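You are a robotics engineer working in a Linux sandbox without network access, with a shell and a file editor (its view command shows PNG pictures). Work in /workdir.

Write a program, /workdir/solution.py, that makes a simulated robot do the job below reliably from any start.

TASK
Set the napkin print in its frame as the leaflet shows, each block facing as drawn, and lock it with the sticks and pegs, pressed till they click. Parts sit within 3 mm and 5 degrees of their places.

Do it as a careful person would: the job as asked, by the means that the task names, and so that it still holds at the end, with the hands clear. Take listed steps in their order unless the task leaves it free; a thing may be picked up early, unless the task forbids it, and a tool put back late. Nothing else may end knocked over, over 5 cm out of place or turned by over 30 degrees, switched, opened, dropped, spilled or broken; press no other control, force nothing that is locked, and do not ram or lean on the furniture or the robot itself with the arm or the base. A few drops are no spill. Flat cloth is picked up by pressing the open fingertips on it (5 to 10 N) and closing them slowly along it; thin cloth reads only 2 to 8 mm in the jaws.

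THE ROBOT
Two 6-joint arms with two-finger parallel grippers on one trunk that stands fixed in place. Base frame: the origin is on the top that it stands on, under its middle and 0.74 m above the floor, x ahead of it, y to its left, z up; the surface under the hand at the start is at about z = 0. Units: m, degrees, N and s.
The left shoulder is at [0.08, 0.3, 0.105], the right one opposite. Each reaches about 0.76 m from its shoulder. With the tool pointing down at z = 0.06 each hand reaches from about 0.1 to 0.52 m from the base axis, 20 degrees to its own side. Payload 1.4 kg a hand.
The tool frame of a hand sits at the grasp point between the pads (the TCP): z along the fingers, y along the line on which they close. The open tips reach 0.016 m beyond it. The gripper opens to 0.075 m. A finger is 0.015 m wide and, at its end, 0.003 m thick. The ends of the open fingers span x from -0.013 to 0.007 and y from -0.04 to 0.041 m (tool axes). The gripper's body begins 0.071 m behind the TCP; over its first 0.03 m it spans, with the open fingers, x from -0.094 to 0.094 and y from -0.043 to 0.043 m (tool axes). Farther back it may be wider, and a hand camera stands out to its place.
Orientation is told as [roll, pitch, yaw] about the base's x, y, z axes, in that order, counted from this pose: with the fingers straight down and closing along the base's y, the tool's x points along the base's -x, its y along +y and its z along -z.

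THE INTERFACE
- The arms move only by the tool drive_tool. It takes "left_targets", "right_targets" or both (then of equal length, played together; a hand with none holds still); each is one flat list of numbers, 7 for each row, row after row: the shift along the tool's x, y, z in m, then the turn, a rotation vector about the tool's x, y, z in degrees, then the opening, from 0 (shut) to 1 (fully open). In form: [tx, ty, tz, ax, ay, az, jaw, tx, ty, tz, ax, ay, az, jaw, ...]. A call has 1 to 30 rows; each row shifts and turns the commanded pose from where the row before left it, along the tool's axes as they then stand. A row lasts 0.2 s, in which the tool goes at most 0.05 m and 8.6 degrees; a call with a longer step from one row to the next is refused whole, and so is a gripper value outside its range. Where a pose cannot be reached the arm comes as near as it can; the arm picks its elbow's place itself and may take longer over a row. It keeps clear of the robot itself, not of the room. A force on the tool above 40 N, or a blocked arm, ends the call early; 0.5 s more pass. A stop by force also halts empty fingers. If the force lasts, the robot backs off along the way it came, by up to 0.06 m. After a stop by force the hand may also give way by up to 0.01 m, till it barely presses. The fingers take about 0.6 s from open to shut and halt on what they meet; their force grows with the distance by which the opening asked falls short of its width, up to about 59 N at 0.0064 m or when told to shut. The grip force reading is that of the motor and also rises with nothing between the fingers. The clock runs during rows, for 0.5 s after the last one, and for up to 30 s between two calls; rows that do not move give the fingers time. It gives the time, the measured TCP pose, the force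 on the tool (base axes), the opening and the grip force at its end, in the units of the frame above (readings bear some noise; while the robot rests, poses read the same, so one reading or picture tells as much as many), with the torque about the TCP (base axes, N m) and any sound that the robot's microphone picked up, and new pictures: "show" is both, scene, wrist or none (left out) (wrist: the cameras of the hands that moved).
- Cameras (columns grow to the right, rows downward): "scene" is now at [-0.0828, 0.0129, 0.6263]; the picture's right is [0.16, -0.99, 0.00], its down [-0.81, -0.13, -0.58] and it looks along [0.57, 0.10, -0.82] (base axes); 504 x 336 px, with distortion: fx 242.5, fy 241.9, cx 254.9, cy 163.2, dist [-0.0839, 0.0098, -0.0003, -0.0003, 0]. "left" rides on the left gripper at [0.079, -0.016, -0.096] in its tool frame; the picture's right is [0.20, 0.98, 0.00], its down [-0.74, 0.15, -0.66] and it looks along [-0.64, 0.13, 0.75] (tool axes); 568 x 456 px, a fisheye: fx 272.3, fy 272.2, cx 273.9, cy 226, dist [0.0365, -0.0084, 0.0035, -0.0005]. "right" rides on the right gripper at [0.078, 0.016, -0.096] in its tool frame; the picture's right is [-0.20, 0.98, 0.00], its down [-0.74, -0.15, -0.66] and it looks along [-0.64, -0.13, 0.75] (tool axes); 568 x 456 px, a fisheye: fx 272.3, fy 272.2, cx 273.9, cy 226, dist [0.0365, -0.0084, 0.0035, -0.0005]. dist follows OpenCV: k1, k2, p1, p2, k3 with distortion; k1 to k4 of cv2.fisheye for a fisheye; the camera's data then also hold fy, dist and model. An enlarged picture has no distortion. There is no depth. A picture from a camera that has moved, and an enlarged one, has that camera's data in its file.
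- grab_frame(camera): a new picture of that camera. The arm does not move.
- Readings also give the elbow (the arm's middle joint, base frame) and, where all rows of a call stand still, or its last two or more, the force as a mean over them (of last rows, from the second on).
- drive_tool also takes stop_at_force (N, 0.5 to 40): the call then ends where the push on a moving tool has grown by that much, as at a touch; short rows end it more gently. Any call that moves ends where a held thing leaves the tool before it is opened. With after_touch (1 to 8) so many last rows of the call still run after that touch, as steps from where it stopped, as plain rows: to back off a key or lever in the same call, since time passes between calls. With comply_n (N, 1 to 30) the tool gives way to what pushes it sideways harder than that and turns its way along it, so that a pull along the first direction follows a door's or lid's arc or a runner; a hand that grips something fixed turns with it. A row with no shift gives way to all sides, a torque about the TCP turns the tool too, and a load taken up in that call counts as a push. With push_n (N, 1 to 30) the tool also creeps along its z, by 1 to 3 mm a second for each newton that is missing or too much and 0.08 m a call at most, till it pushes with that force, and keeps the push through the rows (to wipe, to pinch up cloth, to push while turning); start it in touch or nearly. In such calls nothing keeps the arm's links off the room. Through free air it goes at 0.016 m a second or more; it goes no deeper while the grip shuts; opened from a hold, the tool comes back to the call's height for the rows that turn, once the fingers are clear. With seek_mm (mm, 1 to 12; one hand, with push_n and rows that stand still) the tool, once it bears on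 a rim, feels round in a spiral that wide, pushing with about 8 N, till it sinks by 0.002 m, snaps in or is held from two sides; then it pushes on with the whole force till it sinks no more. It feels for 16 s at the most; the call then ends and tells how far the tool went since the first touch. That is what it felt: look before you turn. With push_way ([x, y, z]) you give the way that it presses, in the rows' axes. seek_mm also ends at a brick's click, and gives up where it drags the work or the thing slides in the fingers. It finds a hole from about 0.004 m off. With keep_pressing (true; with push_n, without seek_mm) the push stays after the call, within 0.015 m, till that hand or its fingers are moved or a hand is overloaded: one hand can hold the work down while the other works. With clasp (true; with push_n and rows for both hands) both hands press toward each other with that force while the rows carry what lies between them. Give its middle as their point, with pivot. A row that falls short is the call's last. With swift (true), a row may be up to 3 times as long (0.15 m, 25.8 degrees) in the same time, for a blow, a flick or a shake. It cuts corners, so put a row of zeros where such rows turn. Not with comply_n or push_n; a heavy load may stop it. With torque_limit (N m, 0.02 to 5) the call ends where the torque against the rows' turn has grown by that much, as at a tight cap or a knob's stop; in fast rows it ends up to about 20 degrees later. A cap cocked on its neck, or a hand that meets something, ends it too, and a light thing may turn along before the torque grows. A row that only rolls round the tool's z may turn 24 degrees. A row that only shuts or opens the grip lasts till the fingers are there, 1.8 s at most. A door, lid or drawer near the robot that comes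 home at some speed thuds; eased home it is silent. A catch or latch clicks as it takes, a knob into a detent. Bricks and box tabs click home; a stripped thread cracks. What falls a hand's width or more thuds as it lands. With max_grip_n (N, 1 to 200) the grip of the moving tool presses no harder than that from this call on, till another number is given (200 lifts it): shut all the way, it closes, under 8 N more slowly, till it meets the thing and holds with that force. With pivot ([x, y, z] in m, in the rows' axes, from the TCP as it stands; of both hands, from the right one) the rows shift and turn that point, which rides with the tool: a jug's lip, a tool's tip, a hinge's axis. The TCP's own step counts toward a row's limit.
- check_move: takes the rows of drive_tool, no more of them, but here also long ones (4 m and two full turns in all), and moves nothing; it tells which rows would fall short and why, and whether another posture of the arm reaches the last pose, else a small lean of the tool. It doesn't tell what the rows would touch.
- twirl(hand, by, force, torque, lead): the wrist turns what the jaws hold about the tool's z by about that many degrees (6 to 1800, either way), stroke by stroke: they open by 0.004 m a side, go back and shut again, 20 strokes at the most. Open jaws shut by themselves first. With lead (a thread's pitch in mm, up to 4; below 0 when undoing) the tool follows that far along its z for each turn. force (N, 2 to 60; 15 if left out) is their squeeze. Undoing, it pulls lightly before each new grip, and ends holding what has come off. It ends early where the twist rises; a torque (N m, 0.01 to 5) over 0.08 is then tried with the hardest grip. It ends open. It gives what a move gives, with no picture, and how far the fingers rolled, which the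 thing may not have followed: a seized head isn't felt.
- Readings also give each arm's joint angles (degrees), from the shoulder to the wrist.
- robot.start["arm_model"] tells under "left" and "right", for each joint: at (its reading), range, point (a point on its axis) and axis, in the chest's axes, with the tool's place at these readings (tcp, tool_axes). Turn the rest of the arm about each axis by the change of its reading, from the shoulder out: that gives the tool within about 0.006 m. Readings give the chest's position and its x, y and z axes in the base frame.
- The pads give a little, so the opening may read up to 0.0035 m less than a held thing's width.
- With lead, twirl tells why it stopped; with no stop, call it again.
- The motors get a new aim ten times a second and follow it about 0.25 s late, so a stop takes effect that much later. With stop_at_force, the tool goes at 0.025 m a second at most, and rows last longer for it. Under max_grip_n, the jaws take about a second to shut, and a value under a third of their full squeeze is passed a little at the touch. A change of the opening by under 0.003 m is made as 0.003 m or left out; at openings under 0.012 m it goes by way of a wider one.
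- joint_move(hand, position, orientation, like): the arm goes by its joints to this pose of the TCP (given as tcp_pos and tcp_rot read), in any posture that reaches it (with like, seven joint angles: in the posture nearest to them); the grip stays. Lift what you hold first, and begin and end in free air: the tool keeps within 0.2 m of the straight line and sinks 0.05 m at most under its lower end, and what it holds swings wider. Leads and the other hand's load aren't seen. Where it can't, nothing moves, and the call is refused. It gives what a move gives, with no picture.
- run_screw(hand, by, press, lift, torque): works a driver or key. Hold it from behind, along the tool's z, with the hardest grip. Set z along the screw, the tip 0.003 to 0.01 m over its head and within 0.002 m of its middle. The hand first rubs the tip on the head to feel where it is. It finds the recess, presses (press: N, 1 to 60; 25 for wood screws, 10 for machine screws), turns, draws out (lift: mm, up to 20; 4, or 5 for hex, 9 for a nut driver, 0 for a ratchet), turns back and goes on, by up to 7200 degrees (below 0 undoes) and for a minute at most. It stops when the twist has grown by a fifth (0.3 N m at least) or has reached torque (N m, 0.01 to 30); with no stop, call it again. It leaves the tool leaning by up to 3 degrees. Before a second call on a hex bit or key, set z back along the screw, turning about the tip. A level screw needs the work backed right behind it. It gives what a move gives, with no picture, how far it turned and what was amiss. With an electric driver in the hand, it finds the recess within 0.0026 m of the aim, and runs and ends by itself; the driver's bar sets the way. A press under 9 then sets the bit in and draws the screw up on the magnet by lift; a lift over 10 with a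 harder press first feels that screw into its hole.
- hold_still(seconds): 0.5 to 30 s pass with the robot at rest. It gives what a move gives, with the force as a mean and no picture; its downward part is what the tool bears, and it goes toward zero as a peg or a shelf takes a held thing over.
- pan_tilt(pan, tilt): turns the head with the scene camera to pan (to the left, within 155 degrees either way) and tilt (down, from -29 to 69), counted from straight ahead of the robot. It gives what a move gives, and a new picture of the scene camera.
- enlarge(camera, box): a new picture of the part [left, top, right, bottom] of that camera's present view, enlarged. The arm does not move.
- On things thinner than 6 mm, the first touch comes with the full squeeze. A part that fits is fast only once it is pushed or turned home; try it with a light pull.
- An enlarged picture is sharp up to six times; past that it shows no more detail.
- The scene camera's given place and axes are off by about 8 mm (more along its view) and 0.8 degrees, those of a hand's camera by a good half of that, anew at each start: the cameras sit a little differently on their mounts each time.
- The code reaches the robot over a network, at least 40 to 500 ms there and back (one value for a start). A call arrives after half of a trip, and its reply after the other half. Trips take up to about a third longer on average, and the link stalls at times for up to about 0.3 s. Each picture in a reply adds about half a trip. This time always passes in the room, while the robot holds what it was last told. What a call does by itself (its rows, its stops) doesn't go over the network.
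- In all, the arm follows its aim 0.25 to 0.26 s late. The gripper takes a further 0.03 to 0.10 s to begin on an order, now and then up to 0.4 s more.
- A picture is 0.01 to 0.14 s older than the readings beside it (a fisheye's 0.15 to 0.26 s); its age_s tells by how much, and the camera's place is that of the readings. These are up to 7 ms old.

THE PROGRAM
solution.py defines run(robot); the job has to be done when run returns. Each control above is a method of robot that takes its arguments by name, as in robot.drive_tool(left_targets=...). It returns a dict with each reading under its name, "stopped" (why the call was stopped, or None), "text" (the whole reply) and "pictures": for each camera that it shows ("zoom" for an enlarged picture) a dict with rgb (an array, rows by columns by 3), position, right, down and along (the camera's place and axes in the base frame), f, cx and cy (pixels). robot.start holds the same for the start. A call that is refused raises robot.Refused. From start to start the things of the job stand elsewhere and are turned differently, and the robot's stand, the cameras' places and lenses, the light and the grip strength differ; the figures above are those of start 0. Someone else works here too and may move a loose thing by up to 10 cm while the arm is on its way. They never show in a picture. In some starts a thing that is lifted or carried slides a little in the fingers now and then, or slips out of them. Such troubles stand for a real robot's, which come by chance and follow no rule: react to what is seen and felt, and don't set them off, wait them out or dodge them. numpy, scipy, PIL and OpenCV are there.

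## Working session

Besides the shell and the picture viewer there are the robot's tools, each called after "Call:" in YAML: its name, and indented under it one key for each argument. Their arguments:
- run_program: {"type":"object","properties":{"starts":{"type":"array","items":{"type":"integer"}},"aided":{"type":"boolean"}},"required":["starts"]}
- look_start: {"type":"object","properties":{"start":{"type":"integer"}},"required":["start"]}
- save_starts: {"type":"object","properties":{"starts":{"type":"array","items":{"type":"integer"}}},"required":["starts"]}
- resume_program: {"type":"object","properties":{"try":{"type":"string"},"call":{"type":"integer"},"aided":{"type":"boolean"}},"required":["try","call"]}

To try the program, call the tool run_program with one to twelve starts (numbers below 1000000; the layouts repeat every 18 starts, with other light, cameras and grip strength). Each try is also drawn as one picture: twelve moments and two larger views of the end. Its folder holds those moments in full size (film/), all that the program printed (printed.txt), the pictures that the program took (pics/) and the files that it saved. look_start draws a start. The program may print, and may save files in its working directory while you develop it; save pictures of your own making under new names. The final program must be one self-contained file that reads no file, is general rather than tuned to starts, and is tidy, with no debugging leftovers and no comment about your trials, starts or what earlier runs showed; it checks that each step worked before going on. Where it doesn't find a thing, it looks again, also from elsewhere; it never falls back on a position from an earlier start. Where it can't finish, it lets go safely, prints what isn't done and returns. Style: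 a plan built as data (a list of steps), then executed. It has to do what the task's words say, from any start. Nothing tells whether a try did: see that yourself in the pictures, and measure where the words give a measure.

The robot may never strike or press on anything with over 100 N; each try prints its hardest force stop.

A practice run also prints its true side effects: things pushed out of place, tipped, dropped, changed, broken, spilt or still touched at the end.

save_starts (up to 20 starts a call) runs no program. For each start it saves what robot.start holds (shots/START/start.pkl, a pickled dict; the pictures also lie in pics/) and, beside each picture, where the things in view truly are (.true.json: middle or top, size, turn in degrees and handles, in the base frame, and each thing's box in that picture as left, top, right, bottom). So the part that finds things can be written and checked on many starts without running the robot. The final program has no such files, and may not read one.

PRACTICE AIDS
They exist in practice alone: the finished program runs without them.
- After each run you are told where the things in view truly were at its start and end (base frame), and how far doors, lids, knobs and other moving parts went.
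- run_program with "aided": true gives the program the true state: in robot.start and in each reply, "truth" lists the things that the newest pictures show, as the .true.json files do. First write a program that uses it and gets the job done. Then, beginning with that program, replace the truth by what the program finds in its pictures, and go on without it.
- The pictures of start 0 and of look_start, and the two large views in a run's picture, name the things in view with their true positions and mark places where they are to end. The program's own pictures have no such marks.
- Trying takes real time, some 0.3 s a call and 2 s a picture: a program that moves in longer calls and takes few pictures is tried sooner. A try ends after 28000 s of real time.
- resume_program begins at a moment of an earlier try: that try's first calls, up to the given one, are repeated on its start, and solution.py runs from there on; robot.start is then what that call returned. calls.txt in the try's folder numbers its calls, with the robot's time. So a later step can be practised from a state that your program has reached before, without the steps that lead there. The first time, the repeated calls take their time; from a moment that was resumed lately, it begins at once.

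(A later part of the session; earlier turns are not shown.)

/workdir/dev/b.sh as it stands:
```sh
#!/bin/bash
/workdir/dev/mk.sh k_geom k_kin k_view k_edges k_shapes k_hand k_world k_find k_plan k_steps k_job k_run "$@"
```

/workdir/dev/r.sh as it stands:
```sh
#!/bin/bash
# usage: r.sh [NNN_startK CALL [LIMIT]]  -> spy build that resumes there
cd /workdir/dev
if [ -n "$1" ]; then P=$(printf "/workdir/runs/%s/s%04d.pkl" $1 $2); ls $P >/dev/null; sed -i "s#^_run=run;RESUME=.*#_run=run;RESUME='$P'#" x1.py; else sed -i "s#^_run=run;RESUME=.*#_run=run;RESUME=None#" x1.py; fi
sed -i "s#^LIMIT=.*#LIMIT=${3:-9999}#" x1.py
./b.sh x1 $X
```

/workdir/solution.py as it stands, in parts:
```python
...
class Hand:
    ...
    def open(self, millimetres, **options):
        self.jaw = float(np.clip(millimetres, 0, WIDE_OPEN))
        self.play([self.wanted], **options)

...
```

```bash
cd /workdir; sed -n 261,500p dev/k_job.py
```

```text
                beside = np.abs(due.mean(0) - step.pose[:3, 3]) - half - np.ptp(due, axis=0) / 2
                for axis in (0, 1):
                    if abs(beyond[axis]) < 2 and beside[1 - axis] < 2:
                        T[axis, 3] = min(T[axis, 3], now[:, axis].min() - half[axis])
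        return T

    def goals(self, step):
        """Where a part may be let go: at its place, or a finger's breadth short of it."""
        if step.kind == "peg":
            return [Drop(self.world.frame @ step.pose @ pose(axes=turn(yaw * Z))) for yaw in range(0, 360, 15)]
        place = self.packed(step)
        gaps = {"long stick": [(7, 0), (9, 0)], "short stick": [(0, 8.5), (0, 10)]}.get(step.kind, [(0, 0), (8, 0), (0, 8)])
        return [Drop(self.world.frame @ shifted(place, (-x, -y, 0)) @ pose(axes=R), None, (x + y) / 10)
                for x, y in gaps for R in step.likenesses()]

    def lower_block(self, step, hand, release):
        """Lowers a block or a stick a little clear of its neighbours and slides it up to them."""
        frame = self.world.frame
        free = np.abs((inv(frame) @ release)[:2, 3] - self.packed(step)[:2, 3]) < 4
        slide = frame[:3, :2] @ free
        entry = shifted(release, -3.5 * slide)
        self.come_down(hand, entry, 27, 2)
        path = [shifted(entry, 1.2 * Z), shifted(release, 1.2 * Z + 2.5 * slide), shifted(release, -1.5 * Z + slide)]
        hand.move(*[T @ inv(hand.grip) for T in path], step=2)

    def lower_long_stick(self, step, hand, release):
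        """The stick just fits between the walls: one end goes in first, up to its wall, and then the other."""
        for way in (self.world.frame[:3, 1], -self.world.frame[:3, 1]):
            entry = turned(shifted(release, 11 * (Z - way)), 7 * np.cross(Z, way))
            self.come_down(hand, entry, 27, 3)
            path = [shifted(entry, 2 * Z + 19 * way), shifted(release, 8 * way + Z), shifted(release, 5 * way - 2 * Z), shifted(release, -2 * Z)]
            hand.move(*[T @ inv(hand.grip) for T in path], step=2)
            if hand.height_over(release) < 2.2:
                return
        raise Trouble(f"the {step.name} does not go down between the walls")

    def sight_peg(self, hand, height_known=False):
        """Corrects the grip by the scene camera, since the hand's own camera tells the peg's distance only roughly."""
        part = hand.held
        part.pose = T = hand.tool @ hand.grip
        glance, sight = self.close_up(hand), unit((T - hand.tool @ hand.mount)[:3, 3])
        axes, doubt, starts = turn(swing(Z, sight)), (0.8, 0.8, 4), np.outer(range(-6, 7, 2), sight)
        if height_known:
            axes, doubt, starts = np.eye(3), (2, 2, 0.2), 1.5 * np.array([0 * X, X, -X, Y, -Y])
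        found = max((self.world.locate(glance, part, shifted(T, start), doubt, 1.5, (5, 3), axes, T) for start in starts),
                    key=lambda other: other.match)
        if found.match > 0.42 and glance.match > 0.4:
            hand.grip = inv(hand.tool) @ found.pose
        return found.match

    def lower_peg(self, step, hand, release):
        """Touches the floor beside the hole, takes aim from there, and feels for the hole with the peg's pilot, and presses."""
        toward = self.world.frame[:3, :3] @ -nearest_axis((step.x, step.y, 0))
        along = np.cross(Z, toward)

        def at(inward, aside, up):
            return shifted(release, inward * toward + aside * along + up * Z) @ inv(hand.grip)

        def borne_down(T):
            hand.bear(-12 * Z, hand.posture(T), tremble=True)
            return hand.tool[2, 3]

        self.travel(hand, at(-2.2, 0, 32), tremble=True)
        self.check_grip(hand)
        hand.settle(at(-2.2, 0, 24))
        self.sight_peg(hand)
        hand.settle(at(-2.2, 8, 13))
        hand.move(at(-2.2, 8, 1), step=2)
        if not 2 < hand.height_over(release) < 12:
            raise Trouble(f"the {step.name} does not touch the floor where it should")
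        touching = shifted(hand.tool, -Z)
        floor = borne_down(touching)
        hand.bear(-2 * Z, hand.posture(touching))
        hand.grip = inv(hand.tool) @ shifted(hand.tool @ hand.grip, (PILOT - hand.height_over(release)) * Z)
        self.sight_peg(hand, height_known=True)
        hand.heard, rise = "", [touching, shifted(touching, 4 * Z)]
        spots = [(2.3 * x + 1.15 * (y % 2), 2.0 * y) for x, y in itertools.product(range(-2, 3), range(-2, 3))]
        for x, y in sorted(spots, key=lambda spot: math.hypot(spot[0] + 0.5, 1.3 * spot[1]))[:14]:
            inward, aside = np.array([toward, along]) @ self.world.frame[:3, :2] @ (x, y)
            hand.move(*rise, step=3)
            hand.settle(at(inward, aside, PILOT + 3))
            hand.move(at(inward, aside, PILOT - 1), step=2)
            rise = [hand.goal, at(inward - 2, aside, PILOT + 3)]
            if borne_down(hand.goal) < floor - 0.9 or "snap" in hand.heard:
                hand.held.locked = hand.press(rise[0])
                return
        hand.move(*rise, at(-2.5, 0, PILOT + 5), step=3)
        raise Trouble(f"the {step.name} does not find its hole")

    def come_down(self, hand, entry, high, low):
        """Brings the held part down over a pose, correcting by a look at two heights."""
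        self.travel(hand, shifted(entry, (high + 2) * Z) @ inv(hand.grip), tremble=True)
        self.check_grip(hand)
        hand.settle(shifted(entry, high * Z) @ inv(hand.grip))
        hand.settle(shifted(entry, low * Z) @ inv(hand.grip))
        self.check_grip(hand)

    def set_in(self, step, hand, release):
        part = hand.held
        {"peg": self.lower_peg, "long stick": self.lower_long_stick}.get(step.kind, self.lower_block)(step, hand, release)
        rest = shifted(release, 3 * Z * (not part.locked)) if step.kind == "peg" else self.world.rested(part.kind, hand.tool @ hand.grip)
        self.let_go(hand, rest, Route.RELEASE_GAP, 30 * Z)
        part.step, part.pushes = step, 0
        if step.kind != "peg":
            self.check_place(hand, part, step)
        elif not part.locked:
            raise Trouble(f"the {step.name} does not click")

    def check_place(self, hand, part, step):
        part.step = None
        if self.world.examine(self.world.glance(hand), part) < SEEN or not self.belongs(part, step):
            raise Trouble(f"the {step.name} is not in its place")
        part.step = step

    def misfit(self, part, step):
        """How far a part is from a step's place: x, y, z and the angle."""
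        now, due = inv(self.world.frame) @ part.pose, step.pose
        rotation = min(apart(now, due @ pose(axes=R))[1] for R in step.likenesses())
        return np.append(now[:3, 3] - due[:3, 3], angle(now[:3, 2], Z) if step.kind == "peg" else rotation)

    def belongs(self, part, step):
        """Whether a part stands so near a step's place that pushing or pressing will bring it home."""
        x, y, z, rotation = self.misfit(part, step)
        if step.kind == "peg":
            return math.hypot(x, y) < 7 and z < 6.5 and rotation < 22
        return -14 < x < 3 and -14 < y < 3 and z < 2.5 and rotation < 18

    def push(self, part, axis):
        """Pushes a part home along one of the frame's axes with the shut fingertips."""
        frame, way = self.world.frame, self.world.frame[:3, axis]
        across, place = np.cross(Z, way), frame @ part.step.pose
        rear, home = ((carry(T, part.shape.corners) @ way).min() for T in (part.pose, place))
        touch = part.pose[:3, 3] * [1, 1, 0] + (rear - 3 - part.pose[:3, 3] @ way) * way
        if part.kind == "long stick":
            touch += HOLES[0, 1] * frame[:3, 1]
        tools, costs = [], []
        for height, side, roll, lean, gap in itertools.product((5, 11.5), (1, -1), (12, 22), range(-30, 31, 10), (3, 1.8)):
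            axes = turn(-roll * across) @ turn(lean * way) @ np.column_stack([side * across, side * way, -Z])
            tip = touch + (BOARD_TOP + FLOOR + height + 6 * abs(math.sin(math.radians(lean)))) * Z
            tools.append(pose(tip - gap * way - TIP * axes[:, 2], axes))
            costs.append(height / 12 - gap / 10)
        part.pushes += 1
        hand, start = self.choose(tools, np.array(costs), 0, 1.2, f"push the {part.step.name}")
        hand.jaw = 0.0
        self.travel(hand, shifted(start, 24 * Z), tremble=True)
        self.world.glance(hand)
        hand.settle(start)
        end = shifted(start, (home - 3 - carry(start, TIP * Z) @ way) * way)
        hand.move(end, step=2)
        hand.bear((5 if "stick" in part.kind else 2) * way)
        hand.play(hand.swing_to(hand.wanted, hand.posture(shifted(hand.tool, -2 * way)), 6))
        hand.move(shifted(hand.goal, 30 * Z - 3 * way), step=8)
        part.pose = shifted(pose(part.pose[:3, 3], nearest_like(part.pose, place)), -self.misfit(part, part.step)[axis] * way)
        self.check_place(hand, part, part.step)

    def press(self, part):
        """Takes a peg that stands loose in its hole by the head and presses it until it clicks."""
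        home = self.world.frame @ part.step.pose
        ways = [turn(yaw * Z) @ turn(lean * Y) @ DOWN for yaw in range(0, 360, 15) for lean in (0, -10, -20)]
        tools = [pose(carry(home, 15 * Z), R) @ pose(-TIP * Z) for R in ways]
        hand, seated = self.choose(tools, np.zeros(len(ways)), 34, 1, f"press the {part.step.name}")
        hand.jaw, hand.heard = 34.0, ""
        self.travel(hand, shifted(seated, 35 * Z), tremble=True)
        self.world.glance(hand)
        hand.settle(shifted(seated, 3 * Z))
        hand.open(0, max_grip_n=self.GRIP)
        part.locked = hand.width > 15 and hand.press(hand.tool)
        hand.open(34)
        hand.move(shifted(hand.goal, 35 * Z), step=8)
        if not part.locked:
            hand.shun(seated, 0.4)
            raise Trouble(f"the {part.step.name} does not click")
        part.pose = home

    # Working through the plan.

    def fetch(self, step):
        """Carries a part for a step one leg of its way to the frame."""
        loose = [part for part in self.world.parts if part.kind == step.kind and part.step is None]
        for part in loose:
            if self.belongs(part, step):
                part.step = step
                return
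        if not loose:
            return self.look_for(step.kind)
        goals = self.goals(step)
        hops = [(hop, part) for part in loose if (hop := Route(self.world, self.hands, part, goals).first_hop())]
        if not hops:
            raise Trouble(f"no hand can take the {step.kind}")
        hop, part = min(hops, key=lambda option: option[0].cost - 10 * self.world.in_frame(option[1].pose[:3, 3]))
        if not part.ink_known and part.looks < 4:
            part.looks += 1
            with contextlib.suppress(Trouble):
                return self.world.examine(self.look_at(part.pose[:3, 3], part.pose[:3, 2]), part)
        taking = part.pose @ hop.grasp
        try:
            if self.claim(hop.hand, taking, hop.release @ hop.grasp) and self.pick(part, hop):
                if hop.rest is None:
                    self.set_in(step, hop.hand, hop.release)
                else:
                    self.put_down(hop.hand, hop.release, hop.rest)
        except Trouble:
            hop.hand.shun(taking, 0.4)
            raise

    def next_action(self, step):
        """What a step still needs, as a function to call; None once it is done."""
        part = self.world.part_for(step)
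        if part is None:
            return lambda: self.fetch(step)
        if step.kind == "peg":
            return None if part.locked else lambda: self.press(part)
        later = PLAN[PLAN.index(step) + 1:]
        shut_in = [other for other in later if self.world.part_for(other) and (other.kind == "peg" or "stick" not in step.kind)]
        short = -self.misfit(part, step)[:2] * {"short stick": [0.3, 1], "long stick": [1, 0]}.get(step.kind, 1)
        if shut_in or part.pushes >= 3 or short.max() < (0.9 if "stick" in step.kind else 2.8):
            return None
        return lambda: self.push(part, short.argmax())

    def is_done(self, step):
        part = self.world.part_for(step)
        return part is not None and (part.locked if step.kind == "peg" else np.all(np.abs(self.misfit(part, step)) < (3, 3, 3, 5)))

    def work(self, plan):
        troubles, upset = collections.Counter(), False
        for _ in range(150):
            action = self.recover if upset else next(filter(None, map(self.next_action, plan)), None)
            if action is None:
                return
            try:
                action()
                upset = False
            except (Trouble, self.robot.Refused) as trouble:
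                troubles[str(trouble)] += 1
                if troubles.total() > 20 or troubles[str(trouble)] > 5:
                    break
                print(f"Trying again: {trouble}.")
                upset = True
        raise Defeat("too many attempts have failed")
```

```bash
cd /workdir; dev/r.sh "" "" 900; python -c "import ast;ast.parse(open('solution.py').read())"; grep -n "RESUME=\|^LIMIT" solution.py
```

```text
2111:LIMIT=900
2171:_run=run;RESUME=None
```

Call:
run_program:
  starts: [200,206,208,213]

```text
start 200: the program ran to its end; ended at 1395 s after 673 calls; force stops 0; side effects: none; picture: runs/029_start200/film.png
truly, at the start (base frame, m): corner block middle [0.172, 0.145, 0.015], turned 115.0 degrees; corner block middle [0.166, 0.256, 0.012], turned 29.0 degrees; corner block middle [0.243, 0.398, 0.021], turned 7.0 degrees; corner block middle [0.33, 0.207, 0.021], turned -63.0 degrees; long border block middle [0.399, 0.233, 0.021], turned 116.0 degrees; long border block middle [0.308, 0.285, 0.021], turned -54.0 degrees; short border block middle [0.276, -0.131, 0.021], turned -155.0 degrees; short border block middle [0.33, -0.115, 0.021], turned -90.0 degrees; flower block middle [0.428, -0.162, 0.021], turned 73.0 degrees; long locking stick middle [0.494, 0.049, 0.005], turned -94.0 degrees; short locking stick middle [0.303, -0.244, 0.018], turned 158.0 degrees; taper peg middle [0.223, -0.191, 0.017], turned -142.0 degrees; taper peg middle [0.346, -0.168, 0.017], turned -160.0 degrees; printing parts board middle [0.325, 0.05, 0.011], turned -90.0 degrees; printing frame middle [0.29, 0.05, 0.019], turned -90.0 degrees; printing leaflet middle [0.629, -0.025, 0.133], turned -84.0 degrees
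truly, at the end (base frame, m): corner block middle [0.267, 0.124, 0.03], turned 0.0 degrees; corner block middle [0.268, 0.004, 0.03], turned 90.0 degrees; corner block middle [0.339, 0.004, 0.03], turned 180.0 degrees; corner block middle [0.339, 0.124, 0.03], turned -90.0 degrees; long border block middle [0.268, 0.064, 0.03], turned 90.0 degrees; long border block middle [0.34, 0.064, 0.03], turned -90.0 degrees; short border block middle [0.303, 0.124, 0.03], turned 0.0 degrees; short border block middle [0.304, 0.004, 0.03], turned 180.0 degrees; flower block middle [0.304, 0.064, 0.03], turned -90.0 degrees; long locking stick middle [0.494, 0.049, 0.005], turned -94.0 degrees; short locking stick middle [0.304, -0.012, 0.027], turned 180.0 degrees; taper peg middle [0.223, -0.191, 0.017], turned -142.0 degrees; taper peg middle [0.346, -0.168, 0.017], turned -160.0 degrees
Trying again: the flower is not where it was.
Trying again: something is in the way of the right hand.
Trying again: something is in the way of the right hand.
Trying again: something is in the way of the right hand.
Trying again: the long stick is not where it was.
Trying again: the long stick is not where it was.
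Trying again: the long stick is not where it was.
Trying again: the long stick is not where it was.
Trying again: the long stick is not where it was.
Stopping, as too many attempts have failed.
Not done: long stick, near peg, right peg.
calls 673 cpu 271

start 206: the program ran to its end; ended at 696 s after 359 calls; force stops 0; side effects: none; picture: runs/029_start206/film.png
truly, at the start (base frame, m): corner block middle [0.133, 0.166, 0.018], turned 120.0 degrees; corner block middle [0.289, 0.266, 0.021], turned -109.0 degrees; corner block middle [0.118, 0.3, 0.012], turned -123.0 degrees; corner block middle [0.229, 0.215, 0.021], turned 118.0 degrees; long border block middle [0.385, 0.216, 0.021], turned 174.0 degrees; long border block middle [0.286, 0.411, 0.021], turned 79.0 degrees; short border block middle [0.235, -0.095, 0.021], turned 33.0 degrees; short border block middle [0.374, -0.159, 0.021], turned 49.0 degrees; flower block middle [0.227, -0.194, 0.021], turned -44.0 degrees; long locking stick middle [0.397, 0.077, 0.018], turned -79.0 degrees; short locking stick middle [0.177, -0.315, 0.018], turned -25.0 degrees; taper peg middle [0.379, -0.232, 0.022], turned -13.0 degrees; taper peg middle [0.436, -0.281, 0.008], turned 63.0 degrees; printing parts board middle [0.275, 0.05, 0.011], turned -90.0 degrees; printing frame middle [0.24, 0.05, 0.019], turned -90.0 degrees; printing leaflet middle [0.587, 0.042, 0.133], turned -84.0 degrees
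truly, at the end (base frame, m): corner block middle [0.218, 0.123, 0.03], turned 0.0 degrees; corner block middle [0.29, 0.124, 0.03], turned -90.0 degrees; corner block middle [0.118, 0.3, 0.012], turned -123.0 degrees; corner block middle [0.29, 0.004, 0.03], turned 180.0 degrees; long border block middle [0.218, 0.064, 0.03], turned 90.0 degrees; long border block middle [0.29, 0.064, 0.03], turned -90.0 degrees; short border block middle [0.254, 0.124, 0.03], turned 0.0 degrees; short border block middle [0.254, 0.004, 0.03], turned 180.0 degrees; flower block middle [0.254, 0.064, 0.03], turned -90.0 degrees; long locking stick middle [0.397, 0.077, 0.018], turned -79.0 degrees; short locking stick middle [0.177, -0.315, 0.018], turned -25.0 degrees; taper peg middle [0.38, -0.23, 0.022], turned 43.0 degrees; taper peg middle [0.436, -0.281, 0.008], turned 63.0 degrees
Trying again: something is in the way of the right hand.
Trying again: no hand can take the corner.
Trying again: no hand can take the corner.
Trying again: no hand can take the corner.
Trying again: no hand can take the corner.
Trying again: no hand can take the corner.
Stopping, as too many attempts have failed.
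Not done: near right corner, short stick, long stick, near peg, right peg.
calls 359 cpu 134

start 208: the program ran to its end; ended at 1743 s after 721 calls; force stops 0; side effects: none; picture: runs/029_start208/film.png
truly, at the start (base frame, m): corner block middle [0.163, 0.2, 0.012], turned -107.0 degrees; corner block middle [0.154, 0.315, 0.012], turned 121.0 degrees; corner block middle [0.489, 0.304, 0.012], turned -78.0 degrees; corner block middle [0.3, 0.26, 0.021], turned 180.0 degrees; long border block middle [0.4, 0.271, 0.021], turned 65.0 degrees; long border block middle [0.294, 0.321, 0.021], turned -10.0 degrees; short border block middle [0.245, -0.065, 0.021], turned 0.0 degrees; short border block middle [0.333, -0.087, 0.021], turned 141.0 degrees; flower block middle [0.254, -0.218, 0.021], turned 95.0 degrees; long locking stick middle [0.413, 0.006, 0.018], turned -85.0 degrees; short locking stick middle [0.435, -0.314, 0.015], turned -28.0 degrees; taper peg middle [0.467, -0.091, 0.014], turned -94.0 degrees; taper peg middle [0.451, -0.259, 0.017], turned -145.0 degrees; printing parts board middle [0.325, 0.1, 0.011], turned -90.0 degrees; printing frame middle [0.29, 0.1, 0.019], turned -90.0 degrees; printing leaflet middle [0.626, 0.064, 0.133], turned -101.0 degrees
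truly, at the end (base frame, m): corner block middle [0.268, 0.054, 0.03], turned 90.0 degrees; corner block middle [0.34, 0.054, 0.03], turned 180.0 degrees; corner block middle [0.268, 0.174, 0.03], turned 0.0 degrees; corner block middle [0.34, 0.173, 0.03], turned -90.0 degrees; long border block middle [0.268, 0.114, 0.03], turned 90.0 degrees; long border block middle [0.34, 0.114, 0.03], turned -90.0 degrees; short border block middle [0.304, 0.174, 0.03], turned 0.0 degrees; short border block middle [0.304, 0.054, 0.03], turned 180.0 degrees; flower block middle [0.304, 0.114, 0.03], turned -90.0 degrees; long locking stick middle [0.251, 0.1, 0.027], turned -90.0 degrees; short locking stick middle [0.304, 0.037, 0.027], turned 0.0 degrees; taper peg middle [0.302, 0.025, 0.035], turned 124.0 degrees; taper peg middle [0.238, 0.113, 0.035], turned -56.0 degrees
Trying again: something is in the way of the left hand.
Trying again: something is in the way of the left hand.
Trying again: something is in the way of the left hand.
Trying again: something is in the way of the right hand.
The print is set and locked.
calls 721 cpu 196

start 213: the program ran to its end; ended at 1566 s after 707 calls; force stops 0; side effects: none; picture: runs/029_start213/film.png
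truly, at the start (base frame, m): corner block middle [0.169, 0.091, 0.012], turned -161.0 degrees; corner block middle [0.253, 0.491, 0.021], turned -108.0 degrees; corner block middle [0.305, 0.369, 0.021], turned 87.0 degrees; corner block middle [0.274, 0.239, 0.021], turned -140.0 degrees; long border block middle [0.371, 0.267, 0.021], turned 105.0 degrees; long border block middle [0.229, 0.319, 0.021], turned 57.0 degrees; short border block middle [0.41, -0.049, 0.021], turned -53.0 degrees; short border block middle [0.353, -0.056, 0.021], turned 85.0 degrees; flower block middle [0.163, -0.128, 0.017], turned -107.0 degrees; long locking stick middle [0.419, 0.196, 0.018], turned 91.0 degrees; short locking stick middle [0.359, -0.325, 0.005], turned 19.0 degrees; taper peg middle [0.284, -0.266, 0.017], turned -140.0 degrees; taper peg middle [0.36, -0.239, 0.024], turned 153.0 degrees; printing parts board middle [0.325, 0.1, 0.011], turned -90.0 degrees; printing frame middle [0.29, 0.1, 0.019], turned -90.0 degrees; printing leaflet middle [0.636, 0.096, 0.133], turned -77.0 degrees
truly, at the end (base frame, m): corner block middle [0.268, 0.173, 0.03], turned 0.0 degrees; corner block middle [0.34, 0.054, 0.03], turned -180.0 degrees; corner block middle [0.34, 0.173, 0.03], turned -90.0 degrees; corner block middle [0.268, 0.054, 0.03], turned 90.0 degrees; long border block middle [0.34, 0.114, 0.03], turned -90.0 degrees; long border block middle [0.268, 0.114, 0.03], turned 90.0 degrees; short border block middle [0.304, 0.173, 0.03], turned 0.0 degrees; short border block middle [0.304, 0.054, 0.03], turned -180.0 degrees; flower block middle [0.304, 0.114, 0.03], turned -90.0 degrees; long locking stick middle [0.251, 0.1, 0.027], turned -90.0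 degrees; short locking stick middle [0.304, 0.037, 0.027], turned -180.0 degrees; taper peg middle [0.238, 0.113, 0.035], turned -34.0 degrees; taper peg middle [0.303, 0.024, 0.035], turned -117.0 degrees
Trying again: something is in the way of the right hand.
Trying again: something is in the way of the right hand.
Trying again: something is in the way of the left hand.
Trying again: something is in the way of the right hand.
The print is set and locked.
calls 707 cpu 134
```

```bash
cd /workdir; grep -v "glance\|grip 0\|fingers\|!! \|bear\|misfit\|moved" runs/029_start200/log.txt | cut -c1-330
```

```text
SURVEY 17 missing {} placed 0 v001
FETCH far left corner call 51 t 128.5 cpu 46
  pick corner left cost 2.4 at [330.6 207.4  20.6] lean 0 0 tip 20.6 to [49.5 73.5 21.5] final
    examine corner 0.85 [ 0.2  0.6  0.   0.   0.  -1. ]  v002
    examine corner 0.87 [-0.1 -0.2 -0.  -0.  -0.   0.9]  v003
    examine corner 0.86 [-1.1  0.  -0.  -0.  -0.  -0.5]  v006
FETCH far border call 73 t 177.1 cpu 49
  pick long border left cost 2.4 at [307.7 285.4  20.6] lean 0 0 tip 20.6 to [49.5 13.4 21.5] final
    examine long border 0.85 [-0.5 -0.6  0.1 -0.  -0.  -0.1]  v007
    examine long border 0.86 [ 0.2  0.1  0.1 -0.  -0.1  0. ]  v008
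    examine long border 0.84 [ 0.2  1.   0.1 -0.   0.   0.1]  v011
FETCH far right corner call 94 t 215.4 cpu 50
  pick corner left cost 2.4 at [241.4 398.1  20.6] lean 0 0 tip 20.6 to [ 49.5 -46.5  21.5] final
    examine corner 0.82 [-0.3 -0.  -0.  -0.   0.   0.2]  v012
    examine corner 0.86 [ 0.1  0.1  0.  -0.  -0.  -0. ]  v013
    examine corner 0.79 [ 0.8  0.7  0.  -0.   0.  -0.9]  v016
FETCH left border call 115 t 260.7 cpu 53
  pick short border left cost 2.6 at [ 279.8 -132.2   20.6] lean 0 0 tip 20.6 to [13.  73.5 21.5] final
    examine short border 0.83 [-0.5  0.1 -0.  -0.   0.   0.7]  v017
    examine short border 0.86 [ 0.1  0.3  0.   0.   0.  -0. ]  v018
    examine short border 0.88 [ 0.4  0.3 -0.  -0.   0.  -0.2]  v021
FETCH flower call 138 t 306.4 cpu 54
  pick flower right cost 5.1 at [ 432.9 -161.8   20.6] lean 0 0 tip 16.1 to [ -40.  -150.    11.6] stage
    examine flower 0.92 [-0.6 -0.2  2.1  0.  -0.6  0.1]  v022
    examine flower 0.91 [ 0.3  1.3 -1.6  0.1  0.5  0. ]  v023
    examine flower 0.92 [ 1.2  0.4  0.3 -0.  -0.   0.3]  v025
FETCH flower call 160 t 353.8 cpu 56
  pick flower left cost 3.1 at [ 254.8 -100.4   20.9] lean 0 0 tip 16.4 to [ 5.  13.4 21.5] final
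    examine flower 0.42 [0. 0. 0. 0. 0. 0.]  v026
SURVEY 184 missing {} placed 4 v027
FETCH flower call 184 t 385.1 cpu 70
  pick flower left cost 3.4 at [ 253.7 -130.9   20.6] lean 15 15 tip 16.2 to [ 5.  13.4 21.5] final
    examine flower 0.93 [ 0.  -0.2  0.3  0.1 -0.   0.2]  v028
    examine flower 0.93 [-0.  -0.   0.1  0.   0.  -0. ]  v029
    examine flower 0.88 [ 0.8  0.6  0.1 -0.  -0.   0. ]  v032
PUSH flower (np.int64(0),) call 206
    examine flower 0.88 [-0.  -1.  -0.1 -0.   0.  -0.1]  v033
FETCH right border call 217 t 467.2 cpu 71
  pick short border right cost 3.3 at [ 333.8 -115.6   20.6] lean 0 0 tip 20.6 to [ 13.5 -55.   21.5] final
    examine short border 0.85 [ 0.2  0.6  0.   0.  -0.  -0.7]  v034
    examine short border 0.81 [-0.1 -0.2  0.   0.   0.   0.3]  v035
    examine short border 0.83 [-0.1 -0.8 -0.  -0.  -0.  -0.1]  v038
PUSH right border (np.int64(1),) call 240
    examine short border 0.85 [ 0.2  0.6 -0.   0.  -0.  -0.1]  v039
FETCH near left corner call 251 t 538.7 cpu 73
  pick corner left cost 3.7 at [173.1 141.4  17. ] lean 28 0 tip 17.0 to [-30.5  73.5  21.5] final
    examine corner 0.72 [ 0.2  2.4 -1.5  6.2  5.2  3.8]  v040
FETCH near left corner call 258 t 559.1 cpu 76
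  pick corner right cost 3.2 at [173.4 143.8  15.5] lean 29 15 tip 17.2 to [-22.5  73.5  21.5] final
    examine corner 0.7 [-1.5  5.   0.8 -0.9  0.8 -0.4]  v041
    examine corner 0.72 [ 0.9 -3.  -1.8 -0.5 -0.1 -0. ]  v042
    examine corner 0.85 [ 2.7 -0.8 -0.   0.  -0.   0.8]  v045
FETCH near border call 291 t 641.8 cpu 82
  pick long border left cost 3.3 at [399.9 234.4  20.6] lean 0 0 tip 20.6 to [-30.5  11.9  21.5] final
    examine long border 0.87 [-0.5 -0.7  0.2 -0.1 -0.  -0.4]  v046
    examine long border 0.88 [ 0.  -0.   0.1 -0.  -0.1  0.3]  v047
    examine long border 0.83 [ 0.1  0.8  0.  -0.   0.  -0.1]  v050
PUSH near border (np.int64(0),) call 317
    examine long border 0.88 [ 0.3 -0.8 -0.1 -0.  -0.  -0.5]  v051
FETCH near right corner call 328 t 721.8 cpu 83
  barred right [158.  250.2  20.6] [ 89.  52.  58.  39. 129.  50.]
FETCH near right corner call 331 t 733.7 cpu 85
  pick corner right cost 9.3 at [165.7 254.5  11.8] lean 30 30 tip 7.9 to [ -25.  -165.    11.8] stage
    examine corner 0.8 [-0.8  0.9 -0.   0.  -0.  -0.1]  v052
    examine corner 0.82 [ 0.3 -0.1 -0.1 -0.  -0.  -1.1]  v053
      NEW 342 right hand out of reach, approached as far as the arm can row 3 (row 3: the arm would meet the other arm; short by 0.004 m and 0.0 degrees)
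      NEW 343 right hand out of reach, approached as far as the arm can row 1 (row 1: the arm would meet the other arm; short by 0.014 m and 2.0 degrees)
      NEW 344 right hand out of reach, approached as far as the arm can row 1 (row 1: the arm would meet the other arm; short by 0.018 m and 3.0 degrees)
      NEW 345 right hand out of reach, approached as far as the arm can row 1 (row 1: the arm would meet the other arm; short by 0.016 m and 3.0 degrees)
      NEW 346 right hand out of reach, approached as far as the arm can row 1 (row 1: the arm would meet the other arm; short by 0.014 m and 3.0 degrees)
      NEW 347 right hand out of reach, approached as far as the arm can row 1 (row 1: the arm would meet the other arm; short by 0.017 m and 3.0 degrees)
      NEW 348 right hand out of reach, approached as far as the arm can row 1 (row 1: the arm would meet the other arm; short by 0.016 m and 3.0 degrees)
   settle off 348 [-3.6 -1.2  0.5 -0.1 -0.  -0. ] q [ 78.   57.3  43.2  51.7  72.  -36.6] want [ 77.6  58.2  41.7  52.4  71.8 -37. ] time: 767.1 left_tcp_pos: [-0.0088, 0.6257, 0.1268] left_tcp_rot: [3.7, -2.6, 99.0] left_force: [1.4, -0.3, -0.8] left_ft_torque: [0.04, -0.03, 0.02] left_width: 0.0 left_gripper_force: 40.1 left_j
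      NEW 349 right hand out of reach, approached as far as the arm can row 1 (row 1: the arm would meet the other arm; short by 0.013 m and 1.0 degrees)
SURVEY 366 missing {} placed 8 v054
FETCH near right corner call 366 t 784.6 cpu 101
  pick corner right cost 9.7 at [165.2 255.4  11.7] lean 30 30 tip 7.8 to [ -25.  -165.    11.8] stage
    examine corner 0.81 [-0.2  0.1  0.  -0.   0.   0.4]  v055
    examine corner 0.85 [ 0.1 -0.7 -0.  -0.   0.   0. ]  v056
      NEW 377 right hand out of reach, approached as far as the arm can row 4 (row 4: the arm would meet the other arm; short by 0.016 m and 3.0 degrees)
      NEW 378 right hand out of reach, approached as far as the arm can row 1 (row 1: the arm would meet the other arm; short by 0.011 m and 2.0 degrees)
      NEW 379 right hand out of reach, approached as far as the arm can row 1 (row 1: the arm would meet the other arm; short by 0.014 m and 2.0 degrees)
      NEW 380 right hand out of reach, approached as far as the arm can row 1 (row 1: the arm would meet the other arm; short by 0.01 m and 2.0 degrees)
      NEW 381 right hand out of reach, approached as far as the arm can row 1 (row 1: the arm would meet the other arm; short by 0.017 m and 3.0 degrees)
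      NEW 382 right hand out of reach, approached as far as the arm can row 1 (row 1: the arm would meet the other arm; short by 0.016 m and 3.0 degrees)
      NEW 383 right hand out of reach, approached as far as the arm can row 1 (row 1: the arm would meet the other arm; short by 0.016 m and 3.0 degrees)
   settle off 383 [-1.3 -0.2 -2.4 -0.6 -0.1  0. ] q [ 77.8  58.9  40.6  53.4  71.8 -37.3] want [ 77.6  58.1  41.7  52.5  71.6 -37.4] time: 835.1 left_tcp_pos: [-0.0089, 0.6256, 0.1267] left_tcp_rot: [3.7, -2.5, 99.0] left_force: [0.8, -0.9, 0.1] left_ft_torque: [0.05, -0.02, 0.03] left_width: 0.0 left_gripper_force: 39.7 left_jo
      NEW 384 right hand out of reach, approached as far as the arm can row 1 (row 1: the arm would meet the other arm; short by 0.014 m and 2.0 degrees)
SURVEY 401 missing {} placed 8 v057
FETCH near right corner call 401 t 852.9 cpu 116
  barred left [157.7 250.7  26.4] [ 56. -45. 155.  65. 123.  83.]
FETCH near right corner call 402 t 852.9 cpu 119
  barred left [159.7 251.8  22.5] [ 99. -22. 158.  61. 117. -50.]
FETCH near right corner call 403 t 852.9 cpu 121
  pick corner right cost 10.1 at [165.1 254.8  11.7] lean 30 30 tip 7.8 to [ -25.  -165.    11.8] stage
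    examine corner 0.81 [-0.1  0.4  0.   0.  -0.   0.3]  v058
    examine corner 0.81 [ 0.2 -0.1 -0.  -0.   0.  -0.5]  v059
      NEW 413 right hand out of reach, approached as far as the arm can row 4 (row 4: the arm would meet the other arm; short by 0.014 m and 3.0 degrees)
      NEW 414 right hand out of reach, approached as far as the arm can row 1 (row 1: the arm would meet the other arm; short by 0.012 m and 2.0 degrees)
      NEW 415 right hand out of reach, approached as far as the arm can row 1 (row 1: the arm would meet the other arm; short by 0.013 m and 2.0 degrees)
   settle off 415 [-2.  -1.5 -3.  -0.6 -0.1  0. ] q [ 77.9  58.1  42.1  52.4  71.9 -37.1] want [ 77.6  58.   41.7  52.4  71.7 -37.2] time: 901.4 left_tcp_pos: [-0.0091, 0.6254, 0.1265] left_tcp_rot: [3.8, -2.4, 99.0] left_force: [0.1, -0.4, 0.1] left_ft_torque: [0.01, -0.02, 0.01] left_width: 0.0 left_gripper_force: 39.8 left_jo
      NEW 416 right hand out of reach, approached as far as the arm can row 1 (row 1: the arm would meet the other arm; short by 0.012 m and 2.0 degrees)
SURVEY 433 missing {} placed 8 v060
FETCH near right corner call 433 t 918.9 cpu 136
  barred left [162.4 253.5  23.8] [ 79. -39. 157.  64. 107. -74.]
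FETCH near right corner call 434 t 918.9 cpu 139
  pick corner right cost 10.5 at [165.3 255.1  11.7] lean 30 30 tip 7.8 to [ -25.  -165.    11.8] stage
    examine corner 0.82 [-0.3  0.3  0.   0.  -0.   0.5]  v061
    examine corner 0.82 [ 0.4 -0.6 -0.1 -0.  -0.  -0.9]  v062
      NEW 444 right hand out of reach, approached as far as the arm can row 4 (row 4: the arm would meet the other arm; short by 0.011 m and 2.0 degrees)
    examine corner 0.84 [ 0.6 -0.4 -0.   0.  -0.  -0.5]  v064
FETCH near right corner call 453 t 979.1 cpu 143
  pick corner right cost 6.4 at [ 269.3 -116.    20.8] lean 45 45 tip 22.2 to [-30.5 -48.8  21.5] final
    examine corner 0.78 [ 0.5 -1.9 -0.   0.  -0.   1.3]  v065
    examine corner 0.69 [-0.1 -0.3  0.  -0.   0.  -0.1]  v066
    examine corner 0.74 [-2.7 -1.8  0.  -0.  -0.  -1. ]  v069
PUSH near right corner (np.int64(0),) call 475
    examine corner 0.82 [ 0.2 -1.6 -0.1  0.  -0.  -0.2]  v070
PUSH near right corner (np.int64(1),) call 486
    examine corner 0.88 [ 0.6  0.9  0.  -0.  -0.  -0.2]  v071
FETCH short stick call 497 t 1069.3 cpu 148
  pick short stick right cost 3.2 at [ 308.1 -245.3   18. ] lean 0 0 tip 16.0 to [ 13.5 -72.   18.9] final
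    examine short stick 0.81 [ 0.1 -0.1 -0.  -0.1 -0.  -0.1]  v072
    examine short stick 0.73 [ 0.   0.7  0.   0.1 -0.   0.1]  v073
    examine short stick 0.88 [-0.2  0.1 -0.1 -0.1 -0.  -0.4]  v076
PUSH short stick (np.int64(1),) call 519
    examine short stick 0.94 [ 1.   0.8  0.1 -0.1  0.  -0.2]  v077
FETCH long stick call 531 t 1132.4 cpu 150
  pick long stick left cost 9.5 at [497.2  50.    5. ] lean 0 70 tip 2.9 to [  5.  344.   10.2] stage
    examine long stick 0.52 [   1.1    0.     0.1   -0.1   -0.  -178.5]  v078
FETCH long stick call 538 t 1152.9 cpu 155
  pick long stick left cost 9.5 at [498.3  50.1   5. ] lean 0 70 tip 3.0 to [  5.  344.   10.2] stage
    examine long stick 0.52 [0. 0. 0. 0. 0. 0.]  v079
SURVEY 559 missing {} placed 10 v080
FETCH long stick call 559 t 1172.2 cpu 171
  pick long stick left cost 9.9 at [498.3  50.1   5. ] lean 0 70 tip 3.0 to [  5.  344.   10.2] stage
    examine long stick 0.41 [0. 0. 0. 0. 0. 0.]  v081
SURVEY 581 missing {} placed 10 v082
FETCH long stick call 581 t 1213.7 cpu 189
  barred left [ 175.2 -296.1   24.8] [ 78.  44. 105. -44.  96.  86.]
FETCH long stick call 583 t 1213.7 cpu 193
  barred right [169.5 273.   24.8] [ 77.  41. 112. -48.  94.  86.]
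FETCH long stick call 585 t 1213.7 cpu 196
  pick long stick left cost 10.3 at [498.3  50.1   5. ] lean 0 70 tip 3.0 to [  5.  344.   10.2] stage
    examine long stick 0.41 [0. 0. 0. 0. 0. 0.]  v083
SURVEY 607 missing {} placed 10 v084
FETCH long stick call 607 t 1261.8 cpu 214
  pick long stick left cost 10.7 at [498.3  50.1   5. ] lean 0 70 tip 3.0 to [  5.  344.   10.2] stage
    examine long stick 0.51 [0. 0. 0. 0. 0. 0.]  v085
SURVEY 629 missing {} placed 10 v086
FETCH long stick call 629 t 1304.2 cpu 233
  pick long stick left cost 11.1 at [498.3  50.1   5. ] lean 0 70 tip 3.0 to [  5.  344.   10.2] stage
    examine long stick 0.42 [0. 0. 0. 0. 0. 0.]  v087
SURVEY 651 missing {} placed 10 v088
FETCH long stick call 651 t 1346.4 cpu 253
  pick long stick left cost 11.5 at [498.3  50.1   5. ] lean 0 70 tip 3.0 to [  5.  344.   10.2] stage
    examine long stick 0.42 [0. 0. 0. 0. 0. 0.]  v089
SURVEY 673 missing {} placed 10 v090
```

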